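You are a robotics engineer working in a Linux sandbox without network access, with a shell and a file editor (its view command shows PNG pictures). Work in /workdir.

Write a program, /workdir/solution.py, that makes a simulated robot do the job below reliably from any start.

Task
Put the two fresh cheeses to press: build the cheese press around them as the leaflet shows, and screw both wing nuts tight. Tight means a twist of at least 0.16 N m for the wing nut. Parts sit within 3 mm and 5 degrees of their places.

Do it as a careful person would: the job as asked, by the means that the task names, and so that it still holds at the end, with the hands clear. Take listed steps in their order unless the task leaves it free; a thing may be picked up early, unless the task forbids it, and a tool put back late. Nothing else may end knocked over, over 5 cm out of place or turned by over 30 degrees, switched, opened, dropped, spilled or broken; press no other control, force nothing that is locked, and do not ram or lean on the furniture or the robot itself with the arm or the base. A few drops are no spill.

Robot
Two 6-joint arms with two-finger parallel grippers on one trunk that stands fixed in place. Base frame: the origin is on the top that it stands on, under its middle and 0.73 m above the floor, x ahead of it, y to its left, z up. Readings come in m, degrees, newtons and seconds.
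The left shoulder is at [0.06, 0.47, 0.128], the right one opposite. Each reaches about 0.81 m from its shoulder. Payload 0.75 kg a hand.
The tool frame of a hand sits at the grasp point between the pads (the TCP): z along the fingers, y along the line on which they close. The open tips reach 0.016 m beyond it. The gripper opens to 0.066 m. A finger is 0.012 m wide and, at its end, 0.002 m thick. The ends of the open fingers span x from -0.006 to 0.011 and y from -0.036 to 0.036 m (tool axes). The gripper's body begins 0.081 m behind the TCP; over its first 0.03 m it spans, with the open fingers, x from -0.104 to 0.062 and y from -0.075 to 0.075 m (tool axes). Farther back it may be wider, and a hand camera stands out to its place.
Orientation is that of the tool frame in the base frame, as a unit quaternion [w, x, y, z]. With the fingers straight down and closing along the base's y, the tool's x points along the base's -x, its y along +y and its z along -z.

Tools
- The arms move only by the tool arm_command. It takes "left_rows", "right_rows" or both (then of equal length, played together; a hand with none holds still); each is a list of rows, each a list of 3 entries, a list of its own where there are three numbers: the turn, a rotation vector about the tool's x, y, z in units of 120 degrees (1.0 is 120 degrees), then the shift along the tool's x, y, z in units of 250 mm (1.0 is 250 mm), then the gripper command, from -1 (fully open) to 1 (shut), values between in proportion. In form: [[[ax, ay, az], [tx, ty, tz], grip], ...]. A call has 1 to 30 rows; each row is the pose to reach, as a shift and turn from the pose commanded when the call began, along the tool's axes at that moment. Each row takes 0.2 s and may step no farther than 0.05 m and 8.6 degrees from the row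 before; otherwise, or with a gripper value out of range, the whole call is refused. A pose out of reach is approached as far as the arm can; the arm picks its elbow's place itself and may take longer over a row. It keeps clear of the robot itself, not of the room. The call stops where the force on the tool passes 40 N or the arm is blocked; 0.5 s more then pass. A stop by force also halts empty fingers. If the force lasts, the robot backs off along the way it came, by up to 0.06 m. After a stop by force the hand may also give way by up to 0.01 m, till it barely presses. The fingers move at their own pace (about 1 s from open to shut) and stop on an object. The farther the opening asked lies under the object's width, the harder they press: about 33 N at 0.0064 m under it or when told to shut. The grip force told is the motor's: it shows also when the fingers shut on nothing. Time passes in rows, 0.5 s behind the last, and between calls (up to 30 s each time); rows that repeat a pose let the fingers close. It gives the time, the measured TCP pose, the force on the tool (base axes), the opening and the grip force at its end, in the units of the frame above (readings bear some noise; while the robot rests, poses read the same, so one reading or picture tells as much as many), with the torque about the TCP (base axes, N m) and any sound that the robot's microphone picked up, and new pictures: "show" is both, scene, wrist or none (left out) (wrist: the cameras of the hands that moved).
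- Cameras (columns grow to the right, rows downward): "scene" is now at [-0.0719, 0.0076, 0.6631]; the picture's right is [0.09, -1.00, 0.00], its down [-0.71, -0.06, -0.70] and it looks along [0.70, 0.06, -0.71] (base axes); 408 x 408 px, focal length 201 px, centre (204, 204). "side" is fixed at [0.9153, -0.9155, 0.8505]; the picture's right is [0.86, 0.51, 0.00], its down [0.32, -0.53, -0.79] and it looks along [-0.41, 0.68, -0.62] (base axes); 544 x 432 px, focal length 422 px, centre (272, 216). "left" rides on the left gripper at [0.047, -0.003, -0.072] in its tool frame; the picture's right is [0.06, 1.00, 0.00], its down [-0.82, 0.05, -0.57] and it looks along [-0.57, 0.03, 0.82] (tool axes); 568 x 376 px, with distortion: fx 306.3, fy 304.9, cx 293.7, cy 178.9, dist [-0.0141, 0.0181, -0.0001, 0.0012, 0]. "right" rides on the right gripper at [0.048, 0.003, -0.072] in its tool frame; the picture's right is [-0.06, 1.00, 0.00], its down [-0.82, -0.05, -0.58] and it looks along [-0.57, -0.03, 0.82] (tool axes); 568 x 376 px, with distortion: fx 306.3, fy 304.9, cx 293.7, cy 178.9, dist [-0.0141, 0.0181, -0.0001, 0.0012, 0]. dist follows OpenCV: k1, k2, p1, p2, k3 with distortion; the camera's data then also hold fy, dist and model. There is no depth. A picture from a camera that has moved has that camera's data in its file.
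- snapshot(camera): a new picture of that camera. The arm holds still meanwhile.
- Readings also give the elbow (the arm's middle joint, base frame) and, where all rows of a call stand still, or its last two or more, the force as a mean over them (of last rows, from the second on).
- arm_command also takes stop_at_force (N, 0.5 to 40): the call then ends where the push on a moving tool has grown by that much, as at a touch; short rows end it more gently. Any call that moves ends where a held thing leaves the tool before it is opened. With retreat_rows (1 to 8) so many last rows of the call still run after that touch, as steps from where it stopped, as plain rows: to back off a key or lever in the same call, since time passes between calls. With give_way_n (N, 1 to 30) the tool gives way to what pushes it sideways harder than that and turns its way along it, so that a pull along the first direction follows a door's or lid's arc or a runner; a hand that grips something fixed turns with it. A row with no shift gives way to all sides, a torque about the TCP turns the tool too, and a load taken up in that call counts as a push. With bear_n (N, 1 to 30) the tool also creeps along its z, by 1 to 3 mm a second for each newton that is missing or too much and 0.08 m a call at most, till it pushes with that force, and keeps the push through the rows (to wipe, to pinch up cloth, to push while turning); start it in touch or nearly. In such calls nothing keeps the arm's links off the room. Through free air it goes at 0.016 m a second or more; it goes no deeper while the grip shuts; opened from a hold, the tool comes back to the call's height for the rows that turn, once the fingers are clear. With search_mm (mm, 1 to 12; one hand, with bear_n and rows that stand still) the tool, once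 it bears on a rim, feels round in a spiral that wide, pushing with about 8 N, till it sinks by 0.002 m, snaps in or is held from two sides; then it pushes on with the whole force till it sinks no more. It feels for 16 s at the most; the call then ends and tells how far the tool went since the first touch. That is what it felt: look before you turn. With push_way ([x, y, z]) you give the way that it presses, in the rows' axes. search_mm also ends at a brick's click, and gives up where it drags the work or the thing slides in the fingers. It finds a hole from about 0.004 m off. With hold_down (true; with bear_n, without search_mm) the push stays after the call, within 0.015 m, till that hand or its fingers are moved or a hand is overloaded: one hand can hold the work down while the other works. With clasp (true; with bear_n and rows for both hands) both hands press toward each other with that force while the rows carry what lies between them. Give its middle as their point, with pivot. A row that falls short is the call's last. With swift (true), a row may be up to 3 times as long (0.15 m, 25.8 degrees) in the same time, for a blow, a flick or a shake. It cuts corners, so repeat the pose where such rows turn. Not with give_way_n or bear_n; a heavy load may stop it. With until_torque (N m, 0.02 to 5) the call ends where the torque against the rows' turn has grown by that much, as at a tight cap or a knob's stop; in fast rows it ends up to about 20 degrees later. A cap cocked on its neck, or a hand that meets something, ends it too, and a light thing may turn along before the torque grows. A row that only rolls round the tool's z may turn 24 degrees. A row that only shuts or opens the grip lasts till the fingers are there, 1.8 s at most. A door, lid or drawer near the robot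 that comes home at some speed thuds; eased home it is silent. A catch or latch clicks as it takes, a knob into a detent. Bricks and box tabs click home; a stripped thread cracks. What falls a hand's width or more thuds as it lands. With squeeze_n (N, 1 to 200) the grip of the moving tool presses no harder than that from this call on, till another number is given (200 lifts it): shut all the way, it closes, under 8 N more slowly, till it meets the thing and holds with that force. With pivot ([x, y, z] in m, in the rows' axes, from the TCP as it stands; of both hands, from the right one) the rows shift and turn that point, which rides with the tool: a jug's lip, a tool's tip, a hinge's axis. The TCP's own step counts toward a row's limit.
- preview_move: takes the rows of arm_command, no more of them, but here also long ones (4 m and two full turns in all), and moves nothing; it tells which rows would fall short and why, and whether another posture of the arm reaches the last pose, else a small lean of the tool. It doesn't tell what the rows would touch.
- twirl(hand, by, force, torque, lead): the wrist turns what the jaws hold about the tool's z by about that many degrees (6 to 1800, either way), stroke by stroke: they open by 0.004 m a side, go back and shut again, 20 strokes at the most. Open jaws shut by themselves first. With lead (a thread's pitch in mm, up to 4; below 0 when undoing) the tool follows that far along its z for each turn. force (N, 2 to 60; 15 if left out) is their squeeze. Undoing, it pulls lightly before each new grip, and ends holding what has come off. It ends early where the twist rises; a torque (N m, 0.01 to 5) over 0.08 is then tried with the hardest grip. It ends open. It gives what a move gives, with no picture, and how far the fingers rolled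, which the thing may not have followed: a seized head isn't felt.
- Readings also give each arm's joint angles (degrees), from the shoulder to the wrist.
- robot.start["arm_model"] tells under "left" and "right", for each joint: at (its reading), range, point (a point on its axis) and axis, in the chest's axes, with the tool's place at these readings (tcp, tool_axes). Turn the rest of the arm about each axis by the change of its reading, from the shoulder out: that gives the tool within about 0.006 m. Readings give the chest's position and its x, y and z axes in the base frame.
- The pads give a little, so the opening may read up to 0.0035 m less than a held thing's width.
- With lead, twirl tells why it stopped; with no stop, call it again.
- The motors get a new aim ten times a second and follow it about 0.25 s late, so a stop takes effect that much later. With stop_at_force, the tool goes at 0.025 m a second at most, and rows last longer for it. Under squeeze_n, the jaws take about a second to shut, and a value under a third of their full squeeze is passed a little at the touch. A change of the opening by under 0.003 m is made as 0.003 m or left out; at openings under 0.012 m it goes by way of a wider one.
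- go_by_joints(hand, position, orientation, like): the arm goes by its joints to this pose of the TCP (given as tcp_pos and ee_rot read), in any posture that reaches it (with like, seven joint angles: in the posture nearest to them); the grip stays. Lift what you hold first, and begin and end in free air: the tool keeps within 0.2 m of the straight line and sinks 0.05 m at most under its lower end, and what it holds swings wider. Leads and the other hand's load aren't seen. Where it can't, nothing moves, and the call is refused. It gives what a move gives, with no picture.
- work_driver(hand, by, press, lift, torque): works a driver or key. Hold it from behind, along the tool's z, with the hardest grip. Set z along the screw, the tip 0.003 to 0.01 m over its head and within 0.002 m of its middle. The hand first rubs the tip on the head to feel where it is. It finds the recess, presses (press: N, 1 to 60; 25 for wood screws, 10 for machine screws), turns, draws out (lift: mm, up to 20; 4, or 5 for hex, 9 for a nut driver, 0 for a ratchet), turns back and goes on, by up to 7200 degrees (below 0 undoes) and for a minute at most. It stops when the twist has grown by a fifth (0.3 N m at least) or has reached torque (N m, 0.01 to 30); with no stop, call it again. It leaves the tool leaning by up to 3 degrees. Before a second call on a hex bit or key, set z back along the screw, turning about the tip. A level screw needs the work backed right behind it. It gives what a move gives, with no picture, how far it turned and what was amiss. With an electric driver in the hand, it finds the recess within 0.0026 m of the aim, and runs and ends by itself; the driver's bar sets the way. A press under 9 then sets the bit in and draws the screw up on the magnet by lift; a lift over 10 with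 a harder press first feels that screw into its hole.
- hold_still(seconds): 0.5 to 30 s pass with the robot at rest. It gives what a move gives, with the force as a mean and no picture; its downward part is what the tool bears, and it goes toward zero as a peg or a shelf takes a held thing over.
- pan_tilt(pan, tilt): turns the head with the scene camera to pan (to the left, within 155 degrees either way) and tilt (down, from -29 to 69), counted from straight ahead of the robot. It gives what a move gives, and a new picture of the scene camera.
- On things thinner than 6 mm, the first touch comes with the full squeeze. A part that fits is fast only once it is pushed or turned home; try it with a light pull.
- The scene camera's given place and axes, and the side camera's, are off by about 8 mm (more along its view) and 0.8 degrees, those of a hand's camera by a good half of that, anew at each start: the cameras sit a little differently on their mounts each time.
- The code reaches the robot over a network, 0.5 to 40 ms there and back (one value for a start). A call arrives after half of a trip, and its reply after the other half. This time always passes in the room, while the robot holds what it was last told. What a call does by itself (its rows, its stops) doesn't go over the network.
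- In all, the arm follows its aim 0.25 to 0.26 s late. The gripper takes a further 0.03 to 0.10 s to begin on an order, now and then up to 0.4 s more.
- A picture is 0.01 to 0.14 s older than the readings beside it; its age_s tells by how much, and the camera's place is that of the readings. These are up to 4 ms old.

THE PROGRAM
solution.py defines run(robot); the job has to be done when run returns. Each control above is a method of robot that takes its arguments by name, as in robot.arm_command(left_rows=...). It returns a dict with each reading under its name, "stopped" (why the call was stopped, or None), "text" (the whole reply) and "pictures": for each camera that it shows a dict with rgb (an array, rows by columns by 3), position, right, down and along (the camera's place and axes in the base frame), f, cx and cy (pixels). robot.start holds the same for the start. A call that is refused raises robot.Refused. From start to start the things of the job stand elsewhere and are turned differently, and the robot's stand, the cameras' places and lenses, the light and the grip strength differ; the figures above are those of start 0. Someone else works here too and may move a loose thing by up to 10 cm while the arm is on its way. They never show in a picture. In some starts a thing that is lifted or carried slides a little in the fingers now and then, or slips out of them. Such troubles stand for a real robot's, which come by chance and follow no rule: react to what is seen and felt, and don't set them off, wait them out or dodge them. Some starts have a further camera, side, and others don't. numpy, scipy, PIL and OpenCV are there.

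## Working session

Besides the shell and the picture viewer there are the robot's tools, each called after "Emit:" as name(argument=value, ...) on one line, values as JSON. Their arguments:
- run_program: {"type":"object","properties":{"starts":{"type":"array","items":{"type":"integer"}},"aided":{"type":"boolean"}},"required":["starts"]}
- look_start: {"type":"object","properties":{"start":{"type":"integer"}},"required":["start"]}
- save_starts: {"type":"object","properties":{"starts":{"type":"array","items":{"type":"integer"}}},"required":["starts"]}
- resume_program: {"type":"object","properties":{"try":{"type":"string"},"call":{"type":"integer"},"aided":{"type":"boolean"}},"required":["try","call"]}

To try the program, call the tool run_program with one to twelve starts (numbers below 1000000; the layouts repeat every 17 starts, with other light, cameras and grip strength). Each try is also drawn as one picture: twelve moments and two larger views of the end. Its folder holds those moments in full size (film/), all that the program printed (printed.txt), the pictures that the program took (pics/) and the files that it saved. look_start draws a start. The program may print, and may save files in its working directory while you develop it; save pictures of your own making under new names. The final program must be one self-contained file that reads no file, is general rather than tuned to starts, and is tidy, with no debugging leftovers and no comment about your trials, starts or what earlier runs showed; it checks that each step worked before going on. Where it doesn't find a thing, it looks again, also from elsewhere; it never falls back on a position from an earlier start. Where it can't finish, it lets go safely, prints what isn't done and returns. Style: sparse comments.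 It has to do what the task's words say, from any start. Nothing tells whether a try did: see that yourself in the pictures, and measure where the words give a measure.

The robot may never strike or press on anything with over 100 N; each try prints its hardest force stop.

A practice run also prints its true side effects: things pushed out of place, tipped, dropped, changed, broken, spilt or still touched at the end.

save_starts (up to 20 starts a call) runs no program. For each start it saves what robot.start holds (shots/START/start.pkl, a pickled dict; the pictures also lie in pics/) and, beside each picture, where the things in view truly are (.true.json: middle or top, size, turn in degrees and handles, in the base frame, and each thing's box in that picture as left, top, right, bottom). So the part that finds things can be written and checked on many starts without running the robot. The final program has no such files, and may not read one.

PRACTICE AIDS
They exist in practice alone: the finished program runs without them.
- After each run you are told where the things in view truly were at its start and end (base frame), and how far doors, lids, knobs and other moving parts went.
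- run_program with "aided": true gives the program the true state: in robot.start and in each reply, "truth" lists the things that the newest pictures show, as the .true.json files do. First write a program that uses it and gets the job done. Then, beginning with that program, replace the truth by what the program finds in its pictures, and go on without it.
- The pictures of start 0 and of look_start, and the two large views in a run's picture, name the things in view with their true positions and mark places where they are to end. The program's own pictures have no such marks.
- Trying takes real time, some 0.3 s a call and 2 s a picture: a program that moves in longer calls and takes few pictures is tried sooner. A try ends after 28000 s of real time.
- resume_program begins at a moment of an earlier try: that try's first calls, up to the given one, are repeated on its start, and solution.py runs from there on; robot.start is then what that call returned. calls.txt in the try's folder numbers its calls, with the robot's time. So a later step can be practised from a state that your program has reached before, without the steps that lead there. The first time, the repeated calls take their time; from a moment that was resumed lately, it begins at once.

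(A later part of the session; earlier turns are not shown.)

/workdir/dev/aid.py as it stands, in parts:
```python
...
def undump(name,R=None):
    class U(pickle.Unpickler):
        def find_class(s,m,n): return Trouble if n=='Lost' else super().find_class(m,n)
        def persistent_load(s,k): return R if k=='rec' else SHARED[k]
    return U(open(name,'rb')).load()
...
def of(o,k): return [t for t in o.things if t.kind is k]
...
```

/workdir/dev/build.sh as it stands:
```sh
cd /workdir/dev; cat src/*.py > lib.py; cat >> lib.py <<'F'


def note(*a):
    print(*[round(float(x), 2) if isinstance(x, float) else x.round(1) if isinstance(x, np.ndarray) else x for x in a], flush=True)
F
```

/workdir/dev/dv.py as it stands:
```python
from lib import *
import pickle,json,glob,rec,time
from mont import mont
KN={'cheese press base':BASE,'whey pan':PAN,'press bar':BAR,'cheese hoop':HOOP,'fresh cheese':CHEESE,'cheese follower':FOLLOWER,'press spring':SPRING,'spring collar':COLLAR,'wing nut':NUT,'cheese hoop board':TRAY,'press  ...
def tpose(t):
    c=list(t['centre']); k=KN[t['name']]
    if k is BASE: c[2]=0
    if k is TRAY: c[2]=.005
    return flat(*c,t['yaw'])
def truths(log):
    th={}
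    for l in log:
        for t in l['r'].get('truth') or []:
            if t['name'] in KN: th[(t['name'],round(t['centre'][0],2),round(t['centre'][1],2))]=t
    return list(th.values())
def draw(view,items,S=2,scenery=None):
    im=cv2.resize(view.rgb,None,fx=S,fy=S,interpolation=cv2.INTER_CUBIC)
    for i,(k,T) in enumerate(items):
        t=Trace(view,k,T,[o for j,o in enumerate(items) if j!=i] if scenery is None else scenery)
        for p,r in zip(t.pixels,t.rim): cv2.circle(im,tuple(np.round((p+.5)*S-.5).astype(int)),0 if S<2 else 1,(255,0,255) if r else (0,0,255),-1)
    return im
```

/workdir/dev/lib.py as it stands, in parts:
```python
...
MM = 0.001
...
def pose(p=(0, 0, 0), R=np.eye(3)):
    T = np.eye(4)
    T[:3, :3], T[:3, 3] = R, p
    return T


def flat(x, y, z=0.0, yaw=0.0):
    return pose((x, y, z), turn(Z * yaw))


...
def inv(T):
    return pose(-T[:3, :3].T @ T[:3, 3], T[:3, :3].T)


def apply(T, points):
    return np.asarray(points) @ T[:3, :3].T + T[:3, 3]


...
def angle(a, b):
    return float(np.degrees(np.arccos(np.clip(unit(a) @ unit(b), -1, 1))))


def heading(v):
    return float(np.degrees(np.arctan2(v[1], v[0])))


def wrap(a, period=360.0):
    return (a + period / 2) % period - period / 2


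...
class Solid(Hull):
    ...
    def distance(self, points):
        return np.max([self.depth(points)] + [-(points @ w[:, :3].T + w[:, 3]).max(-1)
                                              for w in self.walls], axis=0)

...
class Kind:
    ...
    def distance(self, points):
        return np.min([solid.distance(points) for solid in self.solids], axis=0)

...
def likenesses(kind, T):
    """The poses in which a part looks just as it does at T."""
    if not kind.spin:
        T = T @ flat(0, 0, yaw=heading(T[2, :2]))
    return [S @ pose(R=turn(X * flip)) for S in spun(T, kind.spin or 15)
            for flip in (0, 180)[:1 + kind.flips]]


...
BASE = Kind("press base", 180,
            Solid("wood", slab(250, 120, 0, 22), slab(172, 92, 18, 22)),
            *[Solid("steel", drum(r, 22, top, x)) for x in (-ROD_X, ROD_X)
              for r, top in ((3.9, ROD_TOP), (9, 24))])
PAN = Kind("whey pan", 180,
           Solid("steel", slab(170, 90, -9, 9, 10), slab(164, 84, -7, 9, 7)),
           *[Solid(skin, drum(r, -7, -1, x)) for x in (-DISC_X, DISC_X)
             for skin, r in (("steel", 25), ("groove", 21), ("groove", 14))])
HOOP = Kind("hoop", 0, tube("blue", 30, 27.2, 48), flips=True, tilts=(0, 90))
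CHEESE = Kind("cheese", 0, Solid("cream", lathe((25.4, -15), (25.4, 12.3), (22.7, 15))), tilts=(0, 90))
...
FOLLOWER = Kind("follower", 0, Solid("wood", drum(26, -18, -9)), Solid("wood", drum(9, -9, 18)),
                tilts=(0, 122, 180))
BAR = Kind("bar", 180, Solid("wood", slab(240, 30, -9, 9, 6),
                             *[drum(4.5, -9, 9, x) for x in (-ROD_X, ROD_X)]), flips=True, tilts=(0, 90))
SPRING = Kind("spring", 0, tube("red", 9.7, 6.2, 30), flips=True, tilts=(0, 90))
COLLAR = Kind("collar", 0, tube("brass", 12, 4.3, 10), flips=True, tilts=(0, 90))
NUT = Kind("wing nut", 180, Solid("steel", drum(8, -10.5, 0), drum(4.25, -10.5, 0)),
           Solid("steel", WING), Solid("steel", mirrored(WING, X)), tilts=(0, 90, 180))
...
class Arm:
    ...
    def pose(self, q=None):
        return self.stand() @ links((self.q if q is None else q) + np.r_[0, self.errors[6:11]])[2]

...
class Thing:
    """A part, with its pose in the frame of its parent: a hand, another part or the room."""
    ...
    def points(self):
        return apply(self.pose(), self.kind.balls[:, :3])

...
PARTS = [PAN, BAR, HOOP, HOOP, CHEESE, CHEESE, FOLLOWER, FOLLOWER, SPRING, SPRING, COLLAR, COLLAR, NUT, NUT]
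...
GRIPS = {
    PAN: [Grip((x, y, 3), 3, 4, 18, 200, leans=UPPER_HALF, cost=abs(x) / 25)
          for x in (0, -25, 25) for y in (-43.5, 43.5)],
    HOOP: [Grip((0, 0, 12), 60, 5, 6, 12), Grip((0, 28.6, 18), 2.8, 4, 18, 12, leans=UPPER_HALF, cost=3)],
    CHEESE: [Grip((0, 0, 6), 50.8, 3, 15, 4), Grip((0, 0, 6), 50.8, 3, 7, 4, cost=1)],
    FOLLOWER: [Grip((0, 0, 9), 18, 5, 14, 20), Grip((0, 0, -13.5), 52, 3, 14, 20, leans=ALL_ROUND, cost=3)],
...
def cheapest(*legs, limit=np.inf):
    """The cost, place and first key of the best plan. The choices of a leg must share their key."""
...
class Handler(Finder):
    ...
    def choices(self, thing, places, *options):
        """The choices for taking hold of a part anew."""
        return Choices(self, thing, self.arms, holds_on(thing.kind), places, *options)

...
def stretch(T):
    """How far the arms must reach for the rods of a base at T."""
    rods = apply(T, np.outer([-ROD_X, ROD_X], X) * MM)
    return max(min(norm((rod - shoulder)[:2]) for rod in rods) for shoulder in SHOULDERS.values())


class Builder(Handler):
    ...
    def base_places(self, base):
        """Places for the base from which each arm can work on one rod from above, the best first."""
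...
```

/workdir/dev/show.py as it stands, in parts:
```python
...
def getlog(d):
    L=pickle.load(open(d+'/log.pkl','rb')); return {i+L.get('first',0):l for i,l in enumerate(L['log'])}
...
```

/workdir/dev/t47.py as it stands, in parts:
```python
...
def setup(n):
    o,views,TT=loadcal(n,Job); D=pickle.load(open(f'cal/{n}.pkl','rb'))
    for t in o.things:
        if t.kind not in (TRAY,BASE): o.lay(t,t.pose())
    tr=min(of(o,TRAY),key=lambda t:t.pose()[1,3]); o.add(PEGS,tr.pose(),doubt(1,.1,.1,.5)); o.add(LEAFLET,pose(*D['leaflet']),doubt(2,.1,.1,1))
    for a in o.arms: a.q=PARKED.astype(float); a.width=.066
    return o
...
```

```bash
cd /workdir/dev; cp -r src src_old5; cat plan.sh; cat $(grep -o 't[0-9]*\.py' plan.sh | head -1); cat off.py | head -60; ls ../runs/045_start128 | head -80
```

```text
(python t47.py 102 103 104 105 106 107 108 109 110 > a.txt &  python t47.py 111 112 113 114 115 116 117 118 > b.txt; wait); cat a.txt b.txt
from aid import *
from off import loadcal
import sys,lib
def setup(n):
    o,views,TT=loadcal(n,Job); D=pickle.load(open(f'cal/{n}.pkl','rb'))
    for t in o.things:
        if t.kind not in (TRAY,BASE): o.lay(t,t.pose())
    tr=min(of(o,TRAY),key=lambda t:t.pose()[1,3]); o.add(PEGS,tr.pose(),doubt(1,.1,.1,.5)); o.add(LEAFLET,pose(*D['leaflet']),doubt(2,.1,.1,1))
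    for a in o.arms: a.q=PARKED.astype(float); a.width=.066
    return o
if __name__=='__main__':
  lib.note=lambda *a:None
  for n in map(int,sys.argv[1:]):
    o=setup(n); b=of(o,BASE)[0]; P=o.base_places(b); t0=time.time(); out=[f'{n} {(P[0][:2,3]*1000).round()} {heading(P[0][:3,0]):.0f}']
    try:
        way=[b.pose()]+o.carriage(b,P[0])+[P[0]]; out[0]+=' lift %.0f/%d'%(way[-2][2,3]/MM,len(way))
        for a in o.arms: o.rod_hold(a,b,way)
    except Trouble as t: out.append(str(t))
    b.local=P[0]; o.seats[0].thing=b
    for s in o.seats[1:]:
        t=min([t for t in of(o,s.kind) if t.parent is None],key=lambda t:norm(t.pose()[:3,3]-s.pose()[:3,3])); txt=s.kind.name[-3:]; T0=t.pose(); T00=T0
        for k in range(4):
            log=[]; lib.note=lambda *a:log.append(a)
            try:
                arm,grip,G,straight=o.plan(t,s); gi=GRIPS[t.kind].index(grip)
                txt+=f' {log[-1][1]:.1f}{arm.side[0]}{gi or ""}'
                T0=t.pose()
                if straight: break
                t.parent=arm; t.local=inv(G); arm.grip=grip; q=arm.q; arm.q=arm.solve(T0@G); T1=o.staging(t,s); arm.q=q; t.parent=None; t.local=T1
            except Trouble as e: txt+=f' FAIL{(T0[:3,3]*1000).round()}t{angle(T0[:3,2],Z):.0f} {e}'; break
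        o.put(t,s.parent.thing,s.pose(),doubt(1,1,1,1)); s.thing=t; out.append(txt)
    print('|'.join(out),'%.0fs'%(time.time()-t0),flush=True)
from dv import *
np.set_printoptions(suppress=True,linewidth=200,precision=2)
def load(n,cls=Observer):
    log=pickle.load(open(glob.glob(f'/workdir/runs/01[456]_start{n}/log.pkl')[0],'rb'))['log']
    class C: start=log[0]['r']
    o=cls(C); views=[]
    for l in log[1:]:
        for a in o.arms:
            if a.side in l['r']['pictures'] and len(views)<14: a.read(l['r']); views.append(View(l["r"]["pictures"][a.side],a,o.other(a)))
    th={}
    for l in log[:22]:
        for t in l['r'].get('truth') or []: th[(t['name'],round(t['centre'][0],2),round(t['centre'][1],2))]=t
    return o,views,list(th.values())
KK={k.name:k for k in KN.values()}
def loadcal(n,cls=Observer):
    o,views,TT=load(n,cls); D=pickle.load(open(f'/workdir/dev/cal/{n}.pkl','rb'))
    for a,e in zip(o.arms,D['errors']): a.errors=e
    for k,T in D['things']: o.add(KK[k],T,doubt(.5,.5,.5,.5))
    return o,views,TT
def ortho(views,T,w,h,res=.001,scen=()):
    g=np.mgrid[-w/2:w/2:res,-h/2:h/2:res]; P=apply(T,np.c_[g.reshape(2,-1).T,np.zeros(g[0].size)]); acc=[]
    for v in views:
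        ok=v.sees(P,scen); c=sample(v.image,v.pixels(P).reshape(g[0].shape+(2,))).reshape(-1,3); c[~ok]=np.nan; acc.append(c)
    return np.nan_to_num(np.nanmedian(acc,0)).reshape(g[0].shape+(3,)).astype(np.uint8)
calls.txt
film
film.png
log.pkl
notes.txt
pics
printed.txt
solution.py
state_0_2.pkl
state_0_20.pkl
state_10_333.pkl
state_11_362.pkl
state_12_389.pkl
state_13_413.pkl
state_13_419.pkl
state_13_424.pkl
state_13_429.pkl
state_13_434.pkl
state_13_439.pkl
state_13_444.pkl
state_13_449.pkl
state_13_454.pkl
state_1_39.pkl
state_1_66.pkl
state_2_87.pkl
state_3_111.pkl
state_4_132.pkl
state_5_156.pkl
state_6_180.pkl
state_7_202.pkl
state_8_227.pkl
state_9_275.pkl
state_9_311.pkl
state_end_459.pkl
trouble_307.pkl
trouble_415.pkl
trouble_420.pkl
trouble_425.pkl
trouble_430.pkl
trouble_435.pkl
trouble_440.pkl
trouble_445.pkl
trouble_450.pkl
trouble_62.pkl
```

```bash
cd /workdir/dev; cat lg.py; cat replay.py; cat show.py; cat calls.py
```

```text
import sys,re,glob
def brief(f):
    out=[];cur=''
    for l in open(f):
        l=l.strip(); w=l.split()
        if not w or 'stops so far' in l and 'None' in l: continue
        if w[0]=='==': out.append(cur); cur=f'{w[1]}{w[-3][:4]}@{w[-1]}'
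        elif w[0]=='direct': cur+=f' d{w[1]}{w[2][0]}'
        elif w[0]=='staged': cur+=f' S{w[1]}{w[2][0]}'
        elif w[0]=='inspect': cur+=f' i{w[1][2:]}' if float(w[1])<.58 else ''
        elif w[0]=='rejected': cur+=f' rej{w[1][:4]}'
        elif w[0]=='approach': cur+=f' a{w[1][2:]}' if float(w[1])<.58 else ''
        elif w[0]=='hold': cur+=f' h{w[1][2:]}' if float(w[1])<.5 else ''
        elif w[0]=='verify': cur+=f' V{w[1]}/{w[2]}'
        elif w[0]=='aside': cur+=' .' if float(w[3])<0 else f' miss{w[1]}/{w[3]}'
        elif w[0]=='confirm': cur+=f' c{w[1][2:]}/{w[2][2:]},{w[4]},{w[6]}'
        elif w[0]=='shifted': cur+=f' ~{w[1][:4]}'
        elif w[0]=='set': cur+=f' sd{w[2][2:]}'
        elif w[0]=='stroke': last=w[-1]; cur+='|'
        elif w[0]=='z': z=w[1]
        elif w[0]=='took': cur+=(f' z{z} t{last}' if '|' in cur else '')+' '+w[1]
        elif w[0]=='candidate': cur+=f' ?{w[1][:4]}{w[-1]}' if 'RECOVER' in cur or not cur.startswith('0') else ''
        elif w[0] in('RECOVER','!','Stopped:','TROUBLE','The','in'): cur+=' ['+l[:90]+']'
        elif w[0]=='base' and len(w)>4 and cur.startswith('0') and '[' in l and l.count('.')==6: cur+=' '+l
    return '; '.join(out[1:]+[cur])
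for r in sys.argv[1:]:
    for f in sorted(glob.glob(f'/workdir/runs/{r}*/notes.txt')): print(f.split('/')[-2],brief(f),'\n')
"""replays logged replies under the present code; hook(o,call) may look at things"""
from show import *
class Done(BaseException): pass
class Fake:
    class Refused(Exception): pass
    def __init__(s,log,first,last): s.log,s.n,s.last=log,first,last
    def count(s): return s.n
    def __getattr__(s,name):
        if name.startswith('__'): raise AttributeError
        def call(**kw):
            s.n+=1
            if s.n>s.last: raise Done
            return dict(s.log[s.n]['r'])
        return call
def load(run,state,last):
    d=glob.glob('/workdir/runs/'+run)[0]; log=getlog(d); f=sorted(glob.glob(f'{d}/{state}*'))[0]; n=int(f[:-4].split('_')[-1])
    o=undump(f); o=o[0] if isinstance(o,tuple) else o; o.controls=Fake(log,n,last); return o,log
"""show.py run start trouble_call call,call.. : the views of some calls under the belief at a trouble"""
from aid import *
import sys
def getlog(d):
    L=pickle.load(open(d+'/log.pkl','rb')); return {i+L.get('first',0):l for i,l in enumerate(L['log'])}
def at(d,name):
    x=undump(glob.glob(f'{d}/{name}')[0]); return x[0] if isinstance(x,tuple) else x
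def views_of(o,log,calls):
    V=[]
    for i in calls:
        l=log[i]
        for a in o.arms: a.read(l['r'])
        for a in o.arms:
            if a.side in l['r']['pictures']: V.append(View(l['r']['pictures'][a.side],a,o.other(a))); V[-1].call=i; V[-1].truth=l['r'].get('truth'); V[-1].qs=[a.q for a in o.arms]
    return V
def pic(o,v,S=1):
    for a,q in zip(o.arms,v.qs): a.q=q
    it=[(t.kind,t.pose()) for t in o.things if t.kind not in (LEAFLET,UNSEEN)]
    im=draw(v,it,2); return cv2.resize(im,None,fx=S/2,fy=S/2,interpolation=cv2.INTER_AREA)
if __name__=='__main__':
    ims=[];lab=[]
    for spec in sys.argv[1:]:
        run,name,calls=spec.split(':'); d=glob.glob('/workdir/runs/'+run)[0]; o=at(d,name+'*'); log=getlog(d); a,b=map(int,calls.split('-'))
        for v in views_of(o,log,range(a,b+1)): ims.append(pic(o,v)); lab.append(f'{run[-3:]} {v.call} {v.arm.side[0]} {v.q.round().astype(int)}')
    mont(ims,3 if len(ims)>4 else 2,'m.png',labels=lab)
"""calls.py run a b [side]"""
from show import *
d=glob.glob('/workdir/runs/'+sys.argv[1])[0]; log=getlog(d); a,b=int(sys.argv[2]),int(sys.argv[3]); o=at(d,'state_end*'); names=sys.argv[5:] 
arm=o.left if sys.argv[4]=='l' else o.right; s=arm.side
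for i in range(a,b+1):
    l=log[i]; r=l['r']; arm.read(r); T=arm.pose(); n=len(l['kw'].get(s+'_rows',[]))
    if not n and l['kind']=='arm_command' and not r['pictures']: continue
    tr=[(np.round(np.array(t['centre'])/MM).astype(int).tolist(),t.get('tilt')) for t in r.get('truth') or [] if any(x in t['name'] for x in names) and 'board' not in t['name']]
    print(i,l['kind'][:3],n,'t%.0f'%r['time'],(T[:3,3]/MM).round(1),arm.q.round().astype(int),'w%.1f g%.0f'%(arm.width/MM,r[s+'_finger_force']),np.round(r[s+'_force']),(r['stopped'] or '')[:60],*tr)
```

```bash
cd /workdir/dev; export OMP_NUM_THREADS=1 OPENBLAS_NUM_THREADS=1; bash build.sh; cat > t83.py <<'F'
from t47 import *
import lib
lib.note=lambda *a:None
def ghosts(o,goal):
    out={}; poses={o.seats[0]:flat(*goal[:3,3],90+wrap(heading(goal[:3,0])-90,180))}
    for s in o.seats[1:]: poses[s]=poses[s.parent]@s.local
    return poses
def costs(o,goal):
    b=of(o,BASE)[0]; poses=ghosts(o,goal); lies=b.local; b.local=goal; res=[]; things=list(o.things)
    for t in things:
        if t.kind in PARTS and BASE.distance(apply(inv(goal),t.points())).min()<0.16:
            last=max(i for i,s in enumerate(o.seats) if s.kind is t.kind)
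            gone=[x for x in things if x.kind in PARTS and PARTS_ORDER.index(x.kind)<PARTS_ORDER.index(t.kind)]
            o.things=[x for x in things if x not in gone]+[Thing(s.kind,poses[s]) for s in o.seats[1:last]]
            c1=cheapest([o.choices(t,[likenesses(t.kind,t.pose())])],limit=30)[0]
            o.things=things; b.local=lies
            c0=cheapest([o.choices(t,[likenesses(t.kind,t.pose())])],limit=30)[0]; b.local=goal
            res.append(f'{t.kind.name[-3:]} d{BASE.distance(apply(inv(goal),t.points())).min()/MM:.0f} {c0:.1f}>{c1:.1f}')
    b.local=lies
    return res
PARTS_ORDER=[PAN,HOOP,CHEESE,FOLLOWER,BAR,SPRING,COLLAR,NUT]
for n in sys.argv[1:]:
    o=setup(int(n)) if n.isdigit() else undump(glob.glob('../runs/'+n)[0]); b=of(o,BASE)[0]; P=o.base_places(b); t0=time.time()
    print(n,(P[0][:2,3]*1000).round(),'%.0f'%heading(P[0][:3,0]),' | '.join(costs(o,P[0])),'%.0fs'%(time.time()-t0),flush=True)
F
(python t83.py 102 103 104 105 106 107 108 109 110 > a.txt &  python t83.py 111 '045_start128/state_0_20*' 112 113 114 115 116 117 118 > b.txt; wait); cat a.txt b.txt
```

```text
102 [380.  80.] 80 bar d14 0.5>0.6 | ese d62 0.1>0.1 | wer d70 0.0>0.0 | wer d158 0.0>0.0 | nut d124 0.4>0.4 0s
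103 [370.  50.] 90 pan d113 0.2>0.2 | bar d23 1.6>1.7 | ese d70 0.5>0.5 | wer d154 0.0>0.0 | nut d116 0.4>0.4 0s
104 [360. -20.] 90 bar d103 0.2>0.2 | oop d154 0.3>0.3 | ese d35 0.0>0.0 | ese d160 0.0>0.0 | wer d135 0.0>0.0 | nut d160 0.2>0.1 0s
105 [390.  20.] 90 pan d147 0.1>0.1 | bar d25 0.7>0.7 | oop d148 0.3>0.3 | ese d123 0.4>0.4 | wer d80 0.0>0.0 | nut d103 0.4>0.4 0s
106 [390. -20.] 90 bar d107 0.2>0.2 | ese d75 0.2>0.2 | wer d71 0.0>0.0 | wer d148 0.0>0.0 0s
107 [380. -30.] 85 bar d78 0.2>0.2 | ese d106 0.4>0.4 | wer d77 0.0>0.0 | nut d52 0.4>0.4 0s
108 [390.  40.] 90 bar d71 0.4>0.4 | ese d72 0.1>0.1 | wer d94 0.0>0.0 | nut d27 2.0>2.2 1s
109 [400.  20.] 90 pan d145 0.2>0.2 | bar d50 0.4>0.4 | oop d122 0.3>0.3 | ese d77 0.0>0.0 | wer d94 0.0>0.0 | nut d132 0.4>0.3 0s
110 [400.  20.] 90 pan d146 0.3>0.3 | bar d31 0.3>0.3 | oop d134 0.4>0.4 | wer d82 0.0>0.0 | nut d98 0.4>0.3 0s
111 [410.  30.] 95 bar d70 0.4>0.4 | ese d87 0.0>0.0 | nut d12 2.1>3.5 | nut d132 1.9>1.9 0s
045_start128/state_0_20* [410.  30.] 95 bar d70 0.4>0.4 | nut d14 1.9>3.7 | nut d134 2.0>2.0 0s
112 [380. -60.] 90 pan d125 0.1>0.1 | bar d76 0.6>0.6 | ese d20 0.0>0.0 | wer d139 0.0>0.0 | nut d146 0.2>0.2 0s
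113 [370. -40.] 90 bar d27 0.3>0.3 | ese d96 0.1>0.1 | wer d41 0.0>0.0 | lar d141 0.3>0.3 0s
114 [350.  -0.] 85 bar d80 0.2>0.2 | oop d123 0.2>0.2 | ese d72 0.0>0.0 | wer d71 0.0>0.0 | nut d21 0.4>0.5 0s
115 [400. -30.] 95 bar d135 0.2>0.2 | oop d57 0.0>0.0 | ese d31 0.2>0.2 | wer d107 0.2>0.2 | nut d56 2.1>1.5 0s
116 [380.  60.] 85 bar d25 0.3>0.3 | oop d127 0.3>0.3 | ese d113 0.0>0.0 | wer d122 0.0>0.0 | nut d159 1.5>1.5 0s
117 [380. -40.] 90 bar d103 0.2>0.2 | ese d72 0.1>0.1 | wer d24 0.0>0.0 0s
118 [420.  20.] 90 bar d50 0.9>0.9 | ese d82 0.0>0.0 | wer d158 0.0>0.0 | nut d100 1.3>1.3 0s
```

```bash
cd /workdir/dev; export OMP_NUM_THREADS=1 OPENBLAS_NUM_THREADS=1; cat > t84.py <<'F'
from t47 import *
import lib
lib.note=lambda *a:None
for f in sorted(glob.glob('../runs/045_start128/state_*.pkl'),key=lambda f:int(f[:-4].split('_')[-1]))[1:18]:
    o=undump(f); b=o.base; out=[]
    for t in of(o,NUT):
        c=o.choices(t,[likenesses(t.kind,t.pose())]); cost,_,key=cheapest([c],limit=30)
        out.append(f'{(t.pose()[:3,3]/MM).round()} tilt {angle(t.pose()[:3,2],Z):.0f} d{BASE.distance(apply(inv(b.pose()),t.points())).min()/MM:.0f} {cost:.1f} '+(f'{c.keys[key][0].side} g{GRIPS[NUT].index(c.keys[key][1])} lean {angle((c.pose(0,key)@c.keys[key][2])[:3,2],-Z):.0f}' if key is not None else ''))
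    print(f.split('/')[-1],out)
F
python t84.py; python calls.py 045*128 24 39 r "press base" | cut -c1-200; grep -A30 "== 0 press base call 20" ../runs/045_start128/notes.txt | grep -v rod | head -20
```

```text
state_0_20.pkl ['[ 461. -124.    8.] tilt 86 d54 1.9 right g4 lean 6', '[ 616. -223.   19.] tilt 86 d134 2.0 right g4 lean 19']
state_1_39.pkl ['[ 461. -124.    8.] tilt 85 d4 3.5 right g3 lean 17', '[ 616. -223.   18.] tilt 86 d123 2.0 right g4 lean 19']
state_1_66.pkl ['[ 461. -124.    8.] tilt 86 d4 3.5 right g3 lean 17', '[ 616. -223.   18.] tilt 86 d122 2.0 right g4 lean 19']
state_2_87.pkl ['[ 461. -124.    8.] tilt 88 d3 3.3 right g3 lean 15', '[ 616. -223.   18.] tilt 86 d121 2.0 right g4 lean 19']
state_3_111.pkl ['[ 460. -124.    8.] tilt 88 d4 3.3 right g3 lean 14', '[ 616. -223.   18.] tilt 86 d122 2.0 right g4 lean 19']
state_4_132.pkl ['[ 460. -124.    8.] tilt 89 d4 3.2 right g3 lean 14', '[ 616. -223.   18.] tilt 86 d121 2.0 right g4 lean 19']
state_5_156.pkl ['[ 460. -123.    8.] tilt 89 d4 3.2 right g3 lean 14', '[ 616. -222.   18.] tilt 86 d122 2.0 right g4 lean 19']
state_6_180.pkl ['[ 460. -123.    8.] tilt 89 d4 3.1 right g3 lean 14', '[ 616. -222.   18.] tilt 86 d122 2.0 right g4 lean 19']
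state_7_202.pkl ['[ 460. -123.    8.] tilt 88 d4 3.2 right g3 lean 14', '[ 616. -222.   18.] tilt 86 d122 2.0 right g4 lean 19']
state_8_227.pkl ['[ 460. -123.    8.] tilt 88 d4 3.2 right g3 lean 14', '[ 616. -222.   18.] tilt 86 d122 2.0 right g4 lean 19']
state_9_275.pkl ['[ 460. -123.    8.] tilt 88 d3 inf ', '[ 616. -222.   18.] tilt 86 d122 2.0 right g4 lean 19']
state_9_311.pkl ['[ 461. -123.    8.] tilt 88 d4 inf ', '[ 616. -222.   19.] tilt 86 d122 2.0 right g4 lean 19']
state_10_333.pkl ['[ 460. -123.    8.] tilt 88 d4 inf ', '[ 616. -222.   19.] tilt 86 d122 2.0 right g4 lean 19']
state_11_362.pkl ['[ 461. -123.    8.] tilt 88 d4 inf ', '[ 616. -222.   19.] tilt 86 d122 2.0 right g4 lean 19']
state_12_389.pkl ['[ 461. -123.    8.] tilt 88 d4 inf ', '[ 616. -223.   19.] tilt 86 d122 2.0 right g4 lean 19']
state_13_413.pkl ['[ 461. -123.    8.] tilt 88 d4 inf ', '[ 616. -223.   19.] tilt 86 d122 2.0 right g4 lean 19']
state_13_419.pkl ['[ 461. -123.    8.] tilt 88 d4 inf ', '[ 616. -222.   19.] tilt 86 d122 2.0 right g4 lean 19']
24 arm 0 t117 [ 358.5 -472.7  263.2] [  0 -15 100   0  90   0] w66.0 g0 [-0.  1. -0.]  ([467, 76, 80], 0)
25 arm 0 t120 [ 358.6 -472.6  263.2] [  0 -15 100   0  90   0] w66.0 g0 [-1.  0. -1.]  ([467, 76, 80], 0)
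27 arm 3 t123 [ 358.6 -472.6  263.2] [  0 -15 100   0  90   0] w40.0 g0 [ 0.  0. -1.]  ([467, 76, 80], 0)
28 arm 17 t127 [424.1 -44.7 195.3] [48 21 72  1 60  6] w40.0 g0 [0. 2. 1.]  ([467, 76, 80], 0)
29 arm 8 t130 [440.3 -33.1 161.4] [48 26 71  1 56  6] w40.0 g0 [-0.  0. -0.]  ([467, 76, 80], 0)
30 arm 7 t132 [448.9 -22.5 134.7] [48 30 70  1 53  6] w40.0 g0 [-2. -1.  0.]  ([467, 76, 80], 0)
31 arm 5 t134 [451.6 -22.6 137.2] [48 30 69  1 53  6] w40.0 g0 [ 1.  0. -0.]  ([467, 76, 80], 0)
32 arm 5 t135 [450.1 -23.6 133.6] [48 30 70  1 53  6] w40.0 g0 [-0. -1.  1.]  ([467, 76, 80], 0)
33 arm 5 t137 [450.2 -22.7 135.4] [48 30 70  1 53  6] w40.0 g0 [ 0. -1. -0.]  ([467, 76, 80], 0)
34 arm 3 t138 [451.3 -22.8 136. ] [48 30 70  1 53  6] w7.7 g20 [2. 1. 0.]  ([467, 76, 80], 0)
35 arm 16 t142 [421.5 -74.  140.4] [46 19 86  2 48  4] w7.7 g20 [-1. -2. -0.]  ([412, 24, 82], 1)
36 arm 10 t145 [424.2 -73.4 135.9] [46 19 87  1 46  5] w5.3 g20 [-0. -3.  6.]  ([412, 23, 80], 0)
37 arm 3 t146 [421.2 -70.9 130.9] [47 19 87  1 46  5] w40.3 g0 [ 0. -1.  1.]  ([412, 23, 80], 0)
38 arm 0 t149 [421.  -70.8 130.5] [47 19 88  1 46  5] w40.3 g0 [ 1. -0. -0.]  ([412, 23, 80], 0)
39 arm 10 t151 [395.  -95.4 188.8] [47 10 89  1 53  5] w40.3 g0 [0. 1. 0.]  ([412, 23, 80], 0)
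== 0 press base call 20
   inspect 0.83 1 [ 0. -0.  0. -0.  0.  0.]
   goal [410.  30.   0.] 95.0
   approach 0.81 [-0. -0.  0. -0. -0. -0.]
   approach 0.81 [-0.   0.   0.1 -0.  -0.  -0. ]
   approach 0.79 [ 0.  -0.2 -0.   0.  -0.   0. ]
   approach 0.83 [ 0.  -0.4 -0.1  0.  -0.   0. ]
   widths [0.0077, 0.0077]
      base [71.7 75.4 75.5 49.1]
   base [ 3.9 -6.8  0.2 -0.  -0.1 -2.7]
   took 56s cpu 6s
== 1 whey pan call 39
   inspect 0.73 1 [-0.   0.   0.1  0.1 -0.   0. ]
   direct 1.42 right
   approach 0.76 [-0.  -0.1  0.   0.  -0.1  0. ]
   approach 0.76 [-0.1 -0.1  0.1  0.1 -0.1  0. ]
   width 2.4
   hold 0.59 1
   picked [ 0.6  0.3 -0.4  0.6  0.8  0.7]
   hold 0.62 1
```

```bash
cd /workdir/dev; export OMP_NUM_THREADS=1 OPENBLAS_NUM_THREADS=1; for f in ../runs/0{3,4}*/{notes,printed}.txt; do [ -f $f ] && grep -H "^   base \[" $f | sed 's/..\/runs\///; s/\/[a-z]*.txt//' ; done | tail -50
cat > t85.py <<'F'
from t47 import *
import lib
lib.note=lambda *a:None
for n in range(102,119):
    o=setup(n); b=o.base; T=o.base_places(b)[0]
    g=sorted([((np.abs(apply(inv(T), t.points()[t.points()[:,2]<.04])[:, :2]) - BASE.half[:2]).max(1).min(initial=1)/MM,t.kind.name) for t in o.things if t is not b])
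    print(n,(b.pose()[:2,3]/MM).round(),'%.0f'%heading(b.pose()[:3,0]),(T[:2,3]/MM).round(),'%.0f'%heading(T[:3,0]),'stretch %.0f'%(stretch(T)/MM),[f'{k} {d:.0f}' for d,k in g[:3]])
F
python t85.py
```

```text
039_start102:   base [-0.7  0.1  0.1 -0.  -0.  -0.3]
039_start111:   base [-3.7 -0.3  0.  -0.1 -0.2 -0.8]
044_start123:   base [-1.9  1.1  0.3 -0.  -0.  -0. ]
044_start128:   base [-2.8 -0.4  0.3 -0.  -0.1  0.1]
044_start129:   base [-0.1  2.3  0.2 -0.1 -0.2  0.7]
044_start133:   base [-4.  -1.1  0.2 -0.1 -0.1  1.8]
044_start135:   base [ 6.2 -4.3  0.3  0.  -0.1 -3.5]
045_start128:   base [ 3.9 -6.8  0.2 -0.  -0.1 -2.7]
045_start130:   base [-1.3  0.3  0.1 -0.1 -0.1  0.6]
040_start123:   base [-1.1 -0.3  0.2 -0.  -0.  -0.4]
040_start124:   base [-2.4  0.5  0.2 -0.1 -0.1  0.5]
040_start126:   base [-0.8 -2.1  0.2 -0.  -0.1 -0.6]
040_start128:   base [ 4.2 -5.5  0.3 -0.  -0.1 -1.5]
040_start129:   base [-5.2 -2.1  0.2 -0.1 -0.  -0.7]
040_start130:   base [-2.6  2.1  0.3 -0.1 -0.   0.4]
040_start133:   base [-1.7 -1.5  0.2 -0.1 -0.1 -0. ]
040_start135:   base [ 0.5  1.2  0.1 -0.  -0.1 -1.2]
102 [475.  75.] 9 [380.  80.] 80 stretch 542 ['bar 14', 'tray 18', 'leaflet 20']
103 [460.  65.] 11 [370.  50.] 90 stretch 520 ['leaflet 21', 'bar 23', 'tray 55']
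104 [440. -74.] 152 [360. -20.] 90 stretch 490 ['leaflet 32', 'tray 33', 'cheese 35']
105 [469.   6.] 172 [390.  20.] 90 stretch 509 ['leaflet 24', 'bar 25', 'tray 25']
106 [431. -54.] 114 [390. -20.] 90 stretch 509 ['tray 27', 'leaflet 29', 'follower 71']
107 [479. -55.] 154 [380. -30.] 85 stretch 517 ['tray 32', 'leaflet 35', 'wing nut 52']
108 [454.  58.] 99 [390.  40.] 90 stretch 525 ['wing nut 27', 'leaflet 29', 'tray 46']
109 [432.  48.] 91 [400.  20.] 90 stretch 516 ['tray 25', 'leaflet 26', 'bar 50']
110 [457.  58.] 118 [400.  20.] 90 stretch 516 ['leaflet 26', 'tray 26', 'bar 31']
111 [470.  75.] 79 [410.  30.] 95 stretch 536 ['leaflet 12', 'wing nut 12', 'tray 44']
112 [495. -49.] 156 [380. -60.] 90 stretch 534 ['cheese 20', 'leaflet 26', 'tray 51']
113 [497. -32.] 174 [370. -40.] 90 stretch 512 ['bar 27', 'tray 32', 'leaflet 35']
114 [437.  33.] 31 [350.  -0.] 85 stretch 474 ['wing nut 21', 'leaflet 24', 'tray 55']
115 [465. -57.] 92 [400. -30.] 95 stretch 518 ['leaflet 23', 'tray 25', 'cheese 31']
116 [489.  58.] 27 [380.  60.] 85 stretch 529 ['bar 25', 'leaflet 29', 'tray 47']
117 [457. -56.] 111 [380. -40.] 90 stretch 519 ['leaflet 22', 'follower 24', 'tray 40']
118 [490.  79.] 4 [420.  20.] 90 stretch 529 ['tray 25', 'leaflet 27', 'bar 50']
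```

```bash
cd /workdir/dev; export OMP_NUM_THREADS=1 OPENBLAS_NUM_THREADS=1; python lg.py 045; grep -B12 -A6 "RECOVER the whey" ../runs/045_start1{28,30}/notes.txt | cut -d/ -f3- | cut -c1-220
```

```text
045_start128 0base@2 117s; 0base@20 base [ 3.9 -6.8  0.2 -0.  -0.1 -2.7] 56s; 1pan@39 d1.42r . c56/55,2.2,0.5 [RECOVER the whey pan is not in its seat]; 1pan@66 d1.54l ~whey . c59/60,0.3,0.1 44s; 2hoop@87 d1.86l . c70/70,0.5,0.2 57s; 3hoop@111 d0.85l . c75/75,0.3,0.2 49s; 4chee@132 d1.84l . c42/65,3.8,1.3 59s; 5chee@156 d1.78l ~chee . c42/52,1.8,2.3 53s; 6foll@180 d1.57l . c59/62,0.9,-0.0 54s; 7foll@202 d0.39l . c59/68,1.0,-1.3 49s; 8bar@227 d2.59r miss1.3/2.1 . . c81/81,0.8,-0.4 117s; 9spri@275 d5.56r miss1.2/0.4 . c38/65,3.0,13.5 [RECOVER the spring is not in its seat]; 9spri@311 ~spri d0.71l ~spri . c67/66,0.5,-0.1 58s; 10spri@333 d1.21r miss0.8/0.9 . c63/73,2.4,-0.9 81s; 11coll@362 ~coll d4.19r . c74/74,0.8,-0.4 67s; 12coll@389 d0.89r ~coll . c72/76,0.8,0.0 63s; 13nut@413 i49 dinfF [RECOVER no hand can get at the wing nut]; 13nut@419 i54 dinfF [RECOVER no hand can get at the wing nut]; 13nut@424 i54 dinfF [RECOVER no hand can get at the wing nut]; 13nut@429 i53 dinfF [RECOVER no hand can get at the wing nut]; 13nut@434 i51 dinfF [RECOVER no hand can get at the wing nut]; 13nut@439 i52 dinfF [RECOVER no hand can get at the wing nut]; 13nut@444 i50 dinfF [RECOVER no hand can get at the wing nut]; 13nut@449 i50 dinfF [RECOVER no hand can get at the wing nut]; 13nut@454 i49 dinfF [Stopped: dev limit: no hand can get at the wing nut. Not done: place a wing nut, place a w] 

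045_start130 0base@2 113s; 0base@20 ~pres base [-1.3  0.3  0.1 -0.1 -0.1  0.6] 63s; 1pan@41 d0.65r [! 51 stopped in row 22 (right hand): the held thing left the tool; the commanded pose is n] [RECOVER stopped in row 22 (right hand): the held thing left the tool; the commanded pose i] [in seat? 0.69 0.25] c66/69,4.2,0.8 [RECOVER the whey pan is not in its seat]; 1pan@65 d1.83l . c60/59,0.9,0.0 49s; 2hoop@87 d2.48l ~hoop . c75/74,1.6,0.1 49s; 3hoop@109 d1.6l . c75/75,0.4,0.3 58s; 4chee@134 d1.41l [! 142 stopped in row 7 (left hand): the held thing left the tool; the commanded pose is no] [RECOVER stopped in row 7 (left hand): the held thing left the tool; the commanded pose is ] ?chee1.13 V1.05/1.07; 4chee@155 d1.4l . c42/51,2.0,1.1 60s; 5chee@178 d0.66l . c44/52,1.1,3.2 58s; 6foll@202 d1.11l . c53/53,1.2,0.0 56s; 7foll@225 i57 d0.76l . c61/63,1.4,-0.2 60s; 8bar@251 d0.72r [! 262 stopped in row 6 (right hand): the held thing left the tool; the commanded pose is n] [RECOVER stopped in row 6 (right hand): the held thing left the tool; the commanded pose is] ?bar0.96 V1.06/0.99; 8bar@274 ~bar d1.14r . miss1.1/2.5 miss1.0/2.7 . c84/84,0.5,-0.6 148s; 9spri@323 ~spri d1.95r rejspri . c67/71,1.3,0.1 70s; 10spri@348 ~spri d3.26r ~spri . c62/68,1.0,-1.2 70s; 11coll@371 d2.05r . c73/73,0.5,-0.1 59s; 12coll@393 d1.57r . c73/75,0.7,0.0 64s; 13nut@420 d1.64r . c65/65,0.5,0.1 65s; 13nut@441|||||||||||| z162.4 t27.] 273s; 14nut@542 ~wing i57 dinfF S11.06r sd73 54s; 14nut@558 ~wing d9.3r S5.96r a52 a55 sd51 49s; 14nut@575 d0.15r . c66/67,0.3,-0.1 64s; 14nut@599||||||||||||| z161.5 t26.] 301s [The press is built and both wing nuts are tight.] 

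045_start128/notes.txt-      base [61.3 52.7 84.9  3.2]
045_start128/notes.txt-   hold 0.63 2
045_start128/notes.txt-      look [ 0.8  0.1 11.3 -0.5  0.  -0.1]
045_start128/notes.txt-   hover [-0.1  0.5  3.  -0.  -0.1  0.1] [ 51.  39.  67.  18.  61. 134.]
045_start128/notes.txt-   probe 0.0 [ 0.7  0.7 -3.9  0.2 -0.2  0. ]
045_start128/notes.txt-      base [60.1 58.3 87.6  8.4]
045_start128/notes.txt-   hold 0.64 2
045_start128/notes.txt-      look [ 0.7  1.5  0.5  0.5 -0.3 -0. ]
045_start128/notes.txt-   aside 1.7 above -0.4
045_start128/notes.txt-      base [91.8 16.  93.2 18.8 60.2 62.9]
045_start128/notes.txt-   confirm 0.56 0.55 aside 2.2 height 0.5 [ 0.7  2.  -0.1 -0.4  0.1  0.1] [ 1.   0.7 -1.2 -0.2 -0.5  0.1]
045_start128/notes.txt-lib.py", line 1743, in confirm call 62
045_start128/notes.txt:   RECOVER the whey pan is not in its seat
045_start128/notes.txt-== 1 whey pan call 66
045_start128/notes.txt-   inspect 0.72 1 [ 0.1 -0.8 -1.6 -0.1 -0.4 -0.2]
045_start128/notes.txt-   direct 1.54 left
045_start128/notes.txt-   approach 0.72 [-0.   0.1  0.3 -0.   0.1  0. ]
045_start128/notes.txt-   approach 0.64 [-0.1  0.2  0.7  0.1  0.2  0.1]
045_start128/notes.txt-   width 2.4
--
045_start130/notes.txt-   approach 0.79 [ 0.1 -0.2  0.2  0.  -0.   0. ]
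045_start130/notes.txt-   width 2.2
045_start130/notes.txt-   hold 0.66 1
045_start130/notes.txt-   picked [-0.6  0.3 -0.2  0.6 -0.2  0.4]
045_start130/notes.txt-   ! 51 stopped in row 22 (right hand): the held thing left the tool; the commanded pose is now the measured one []
045_start130/notes.txt-dev/lib.py", line 938, in send call 51
045_start130/notes.txt-   RECOVER stopped in row 22 (right hand): the held thing left the tool; the commanded pose is now the measured one
045_start130/notes.txt-      base [68.7 75.3 64.3 71.1]
045_start130/notes.txt-   in seat? 0.69 0.25
045_start130/notes.txt-      base [72.8 73.8 68.2 69.3]
045_start130/notes.txt-   confirm 0.66 0.69 aside 4.2 height 0.8 [-0.   4.  -0.1  0.6  0.2  0.3] [-0.2  4.5  0.6  1.5  0.8  0.4]
045_start130/notes.txt-lib.py", line 1743, in confirm call 61
045_start130/notes.txt:   RECOVER the whey pan is not in its seat
045_start130/notes.txt-== 1 whey pan call 65
045_start130/notes.txt-   inspect 0.72 1 [ 0.   0.6  0.6  1.3 -0.9  0. ]
045_start130/notes.txt-   direct 1.83 left
045_start130/notes.txt-   approach 0.73 [-0.2 -0.1  0.3 -0.3  0.4 -0.1]
045_start130/notes.txt-   approach 0.72 [-0.3 -0.1  0.6 -0.3  0.6 -0.1]
045_start130/notes.txt-   width 2.2
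```

```bash
cd /workdir/dev; export OMP_NUM_THREADS=1 OPENBLAS_NUM_THREADS=1; python - <<'F'
from show import *
log=getlog('../runs/045_start128')
for i in (38,50,57,60,62,66,87):
    print(i,[(t['name'],np.round(np.array(t['centre'])/MM,1).tolist(),t.get('turn'),t.get('tilt')) for t in log[i]['r'].get('truth') or [] if 'pan' in t['name'] or 'base' in t['name']])
print([t for t in log[62]['r']['truth'] if 'pan' in t['name']])
F
```

```text
38 [('cheese press base', [412.0, 23.0, 80.0], None, 0), ('whey pan', [434.0, -349.0, 19.0], None, 0)]
50 [('cheese press base', [412.0, 23.0, 80.0], None, 0), ('whey pan', [410.0, 25.0, 51.0], None, 1)]
57 [('cheese press base', [412.0, 23.0, 80.0], None, 0), ('whey pan', [413.0, 23.0, 28.0], None, 1)]
60 [('cheese press base', [412.0, 23.0, 80.0], None, 0), ('whey pan', [413.0, 24.0, 27.0], None, 0)]
62 [('cheese press base', [412.0, 23.0, 80.0], None, 0), ('whey pan', [413.0, 24.0, 27.0], None, 0)]
66 [('cheese press base', [412.0, 23.0, 80.0], None, 0), ('whey pan', [413.0, 24.0, 27.0], None, 0)]
87 [('cheese press base', [413.0, 23.0, 80.0], None, 0), ('whey pan', [413.0, 23.0, 27.0], None, 0)]
[{'name': 'whey pan', 'centre': [0.413, 0.024, 0.027], 'size': [0.17, 0.09, 0.018], 'yaw': -88.0, 'tilt': 0, 'foot_top_z': [0.018, 0.036]}]
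```

```bash
cd /workdir/dev; export OMP_NUM_THREADS=1 OPENBLAS_NUM_THREADS=1; python - <<'F'
from show import *
log=getlog('../runs/045_start130')
for i in (50,52,55,58,59,60,61,65,87,600):
    print(i,[(t['name'],np.round(np.array(t['centre'])/MM,1).tolist(),t.get('yaw'),t.get('tilt')) for t in log[i]['r'].get('truth') or [] if 'pan' in t['name'] or 'base' in t['name']])
F
python show.py "045*130:trouble_61:58-61"
```

```text
50 [('cheese press base', [356.0, -29.0, 80.0], 91.0, 0), ('whey pan', [470.0, -393.0, 64.0], 180.0, 0)]
52 [('cheese press base', [356.0, -29.0, 80.0], 91.0, 0), ('whey pan', [355.0, -24.0, 30.0], 91.0, 2)]
55 [('cheese press base', [356.0, -29.0, 80.0], 91.0, 0), ('whey pan', [355.0, -24.0, 30.0], 91.0, 2)]
58 [('cheese press base', [356.0, -29.0, 80.0], 91.0, 0), ('whey pan', [355.0, -24.0, 30.0], 91.0, 2)]
59 [('cheese press base', [356.0, -29.0, 80.0], 91.0, 0), ('whey pan', [355.0, -24.0, 30.0], 91.0, 2)]
60 [('cheese press base', [356.0, -29.0, 80.0], 91.0, 0), ('whey pan', [355.0, -24.0, 30.0], 91.0, 2)]
61 [('cheese press base', [356.0, -29.0, 80.0], 91.0, 0), ('whey pan', [355.0, -24.0, 30.0], 91.0, 2)]
65 [('cheese press base', [356.0, -29.0, 80.0], 91.0, 0), ('whey pan', [355.0, -24.0, 30.0], 91.0, 2)]
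87 [('cheese press base', [356.0, -29.0, 80.0], 91.0, 0), ('whey pan', [356.0, -29.0, 27.0], 91.0, 0)]
600 [('cheese press base', [359.0, -22.0, 80.0], 89.0, 0), ('whey pan', [359.0, -22.0, 27.0], 89.0, 0)]
```

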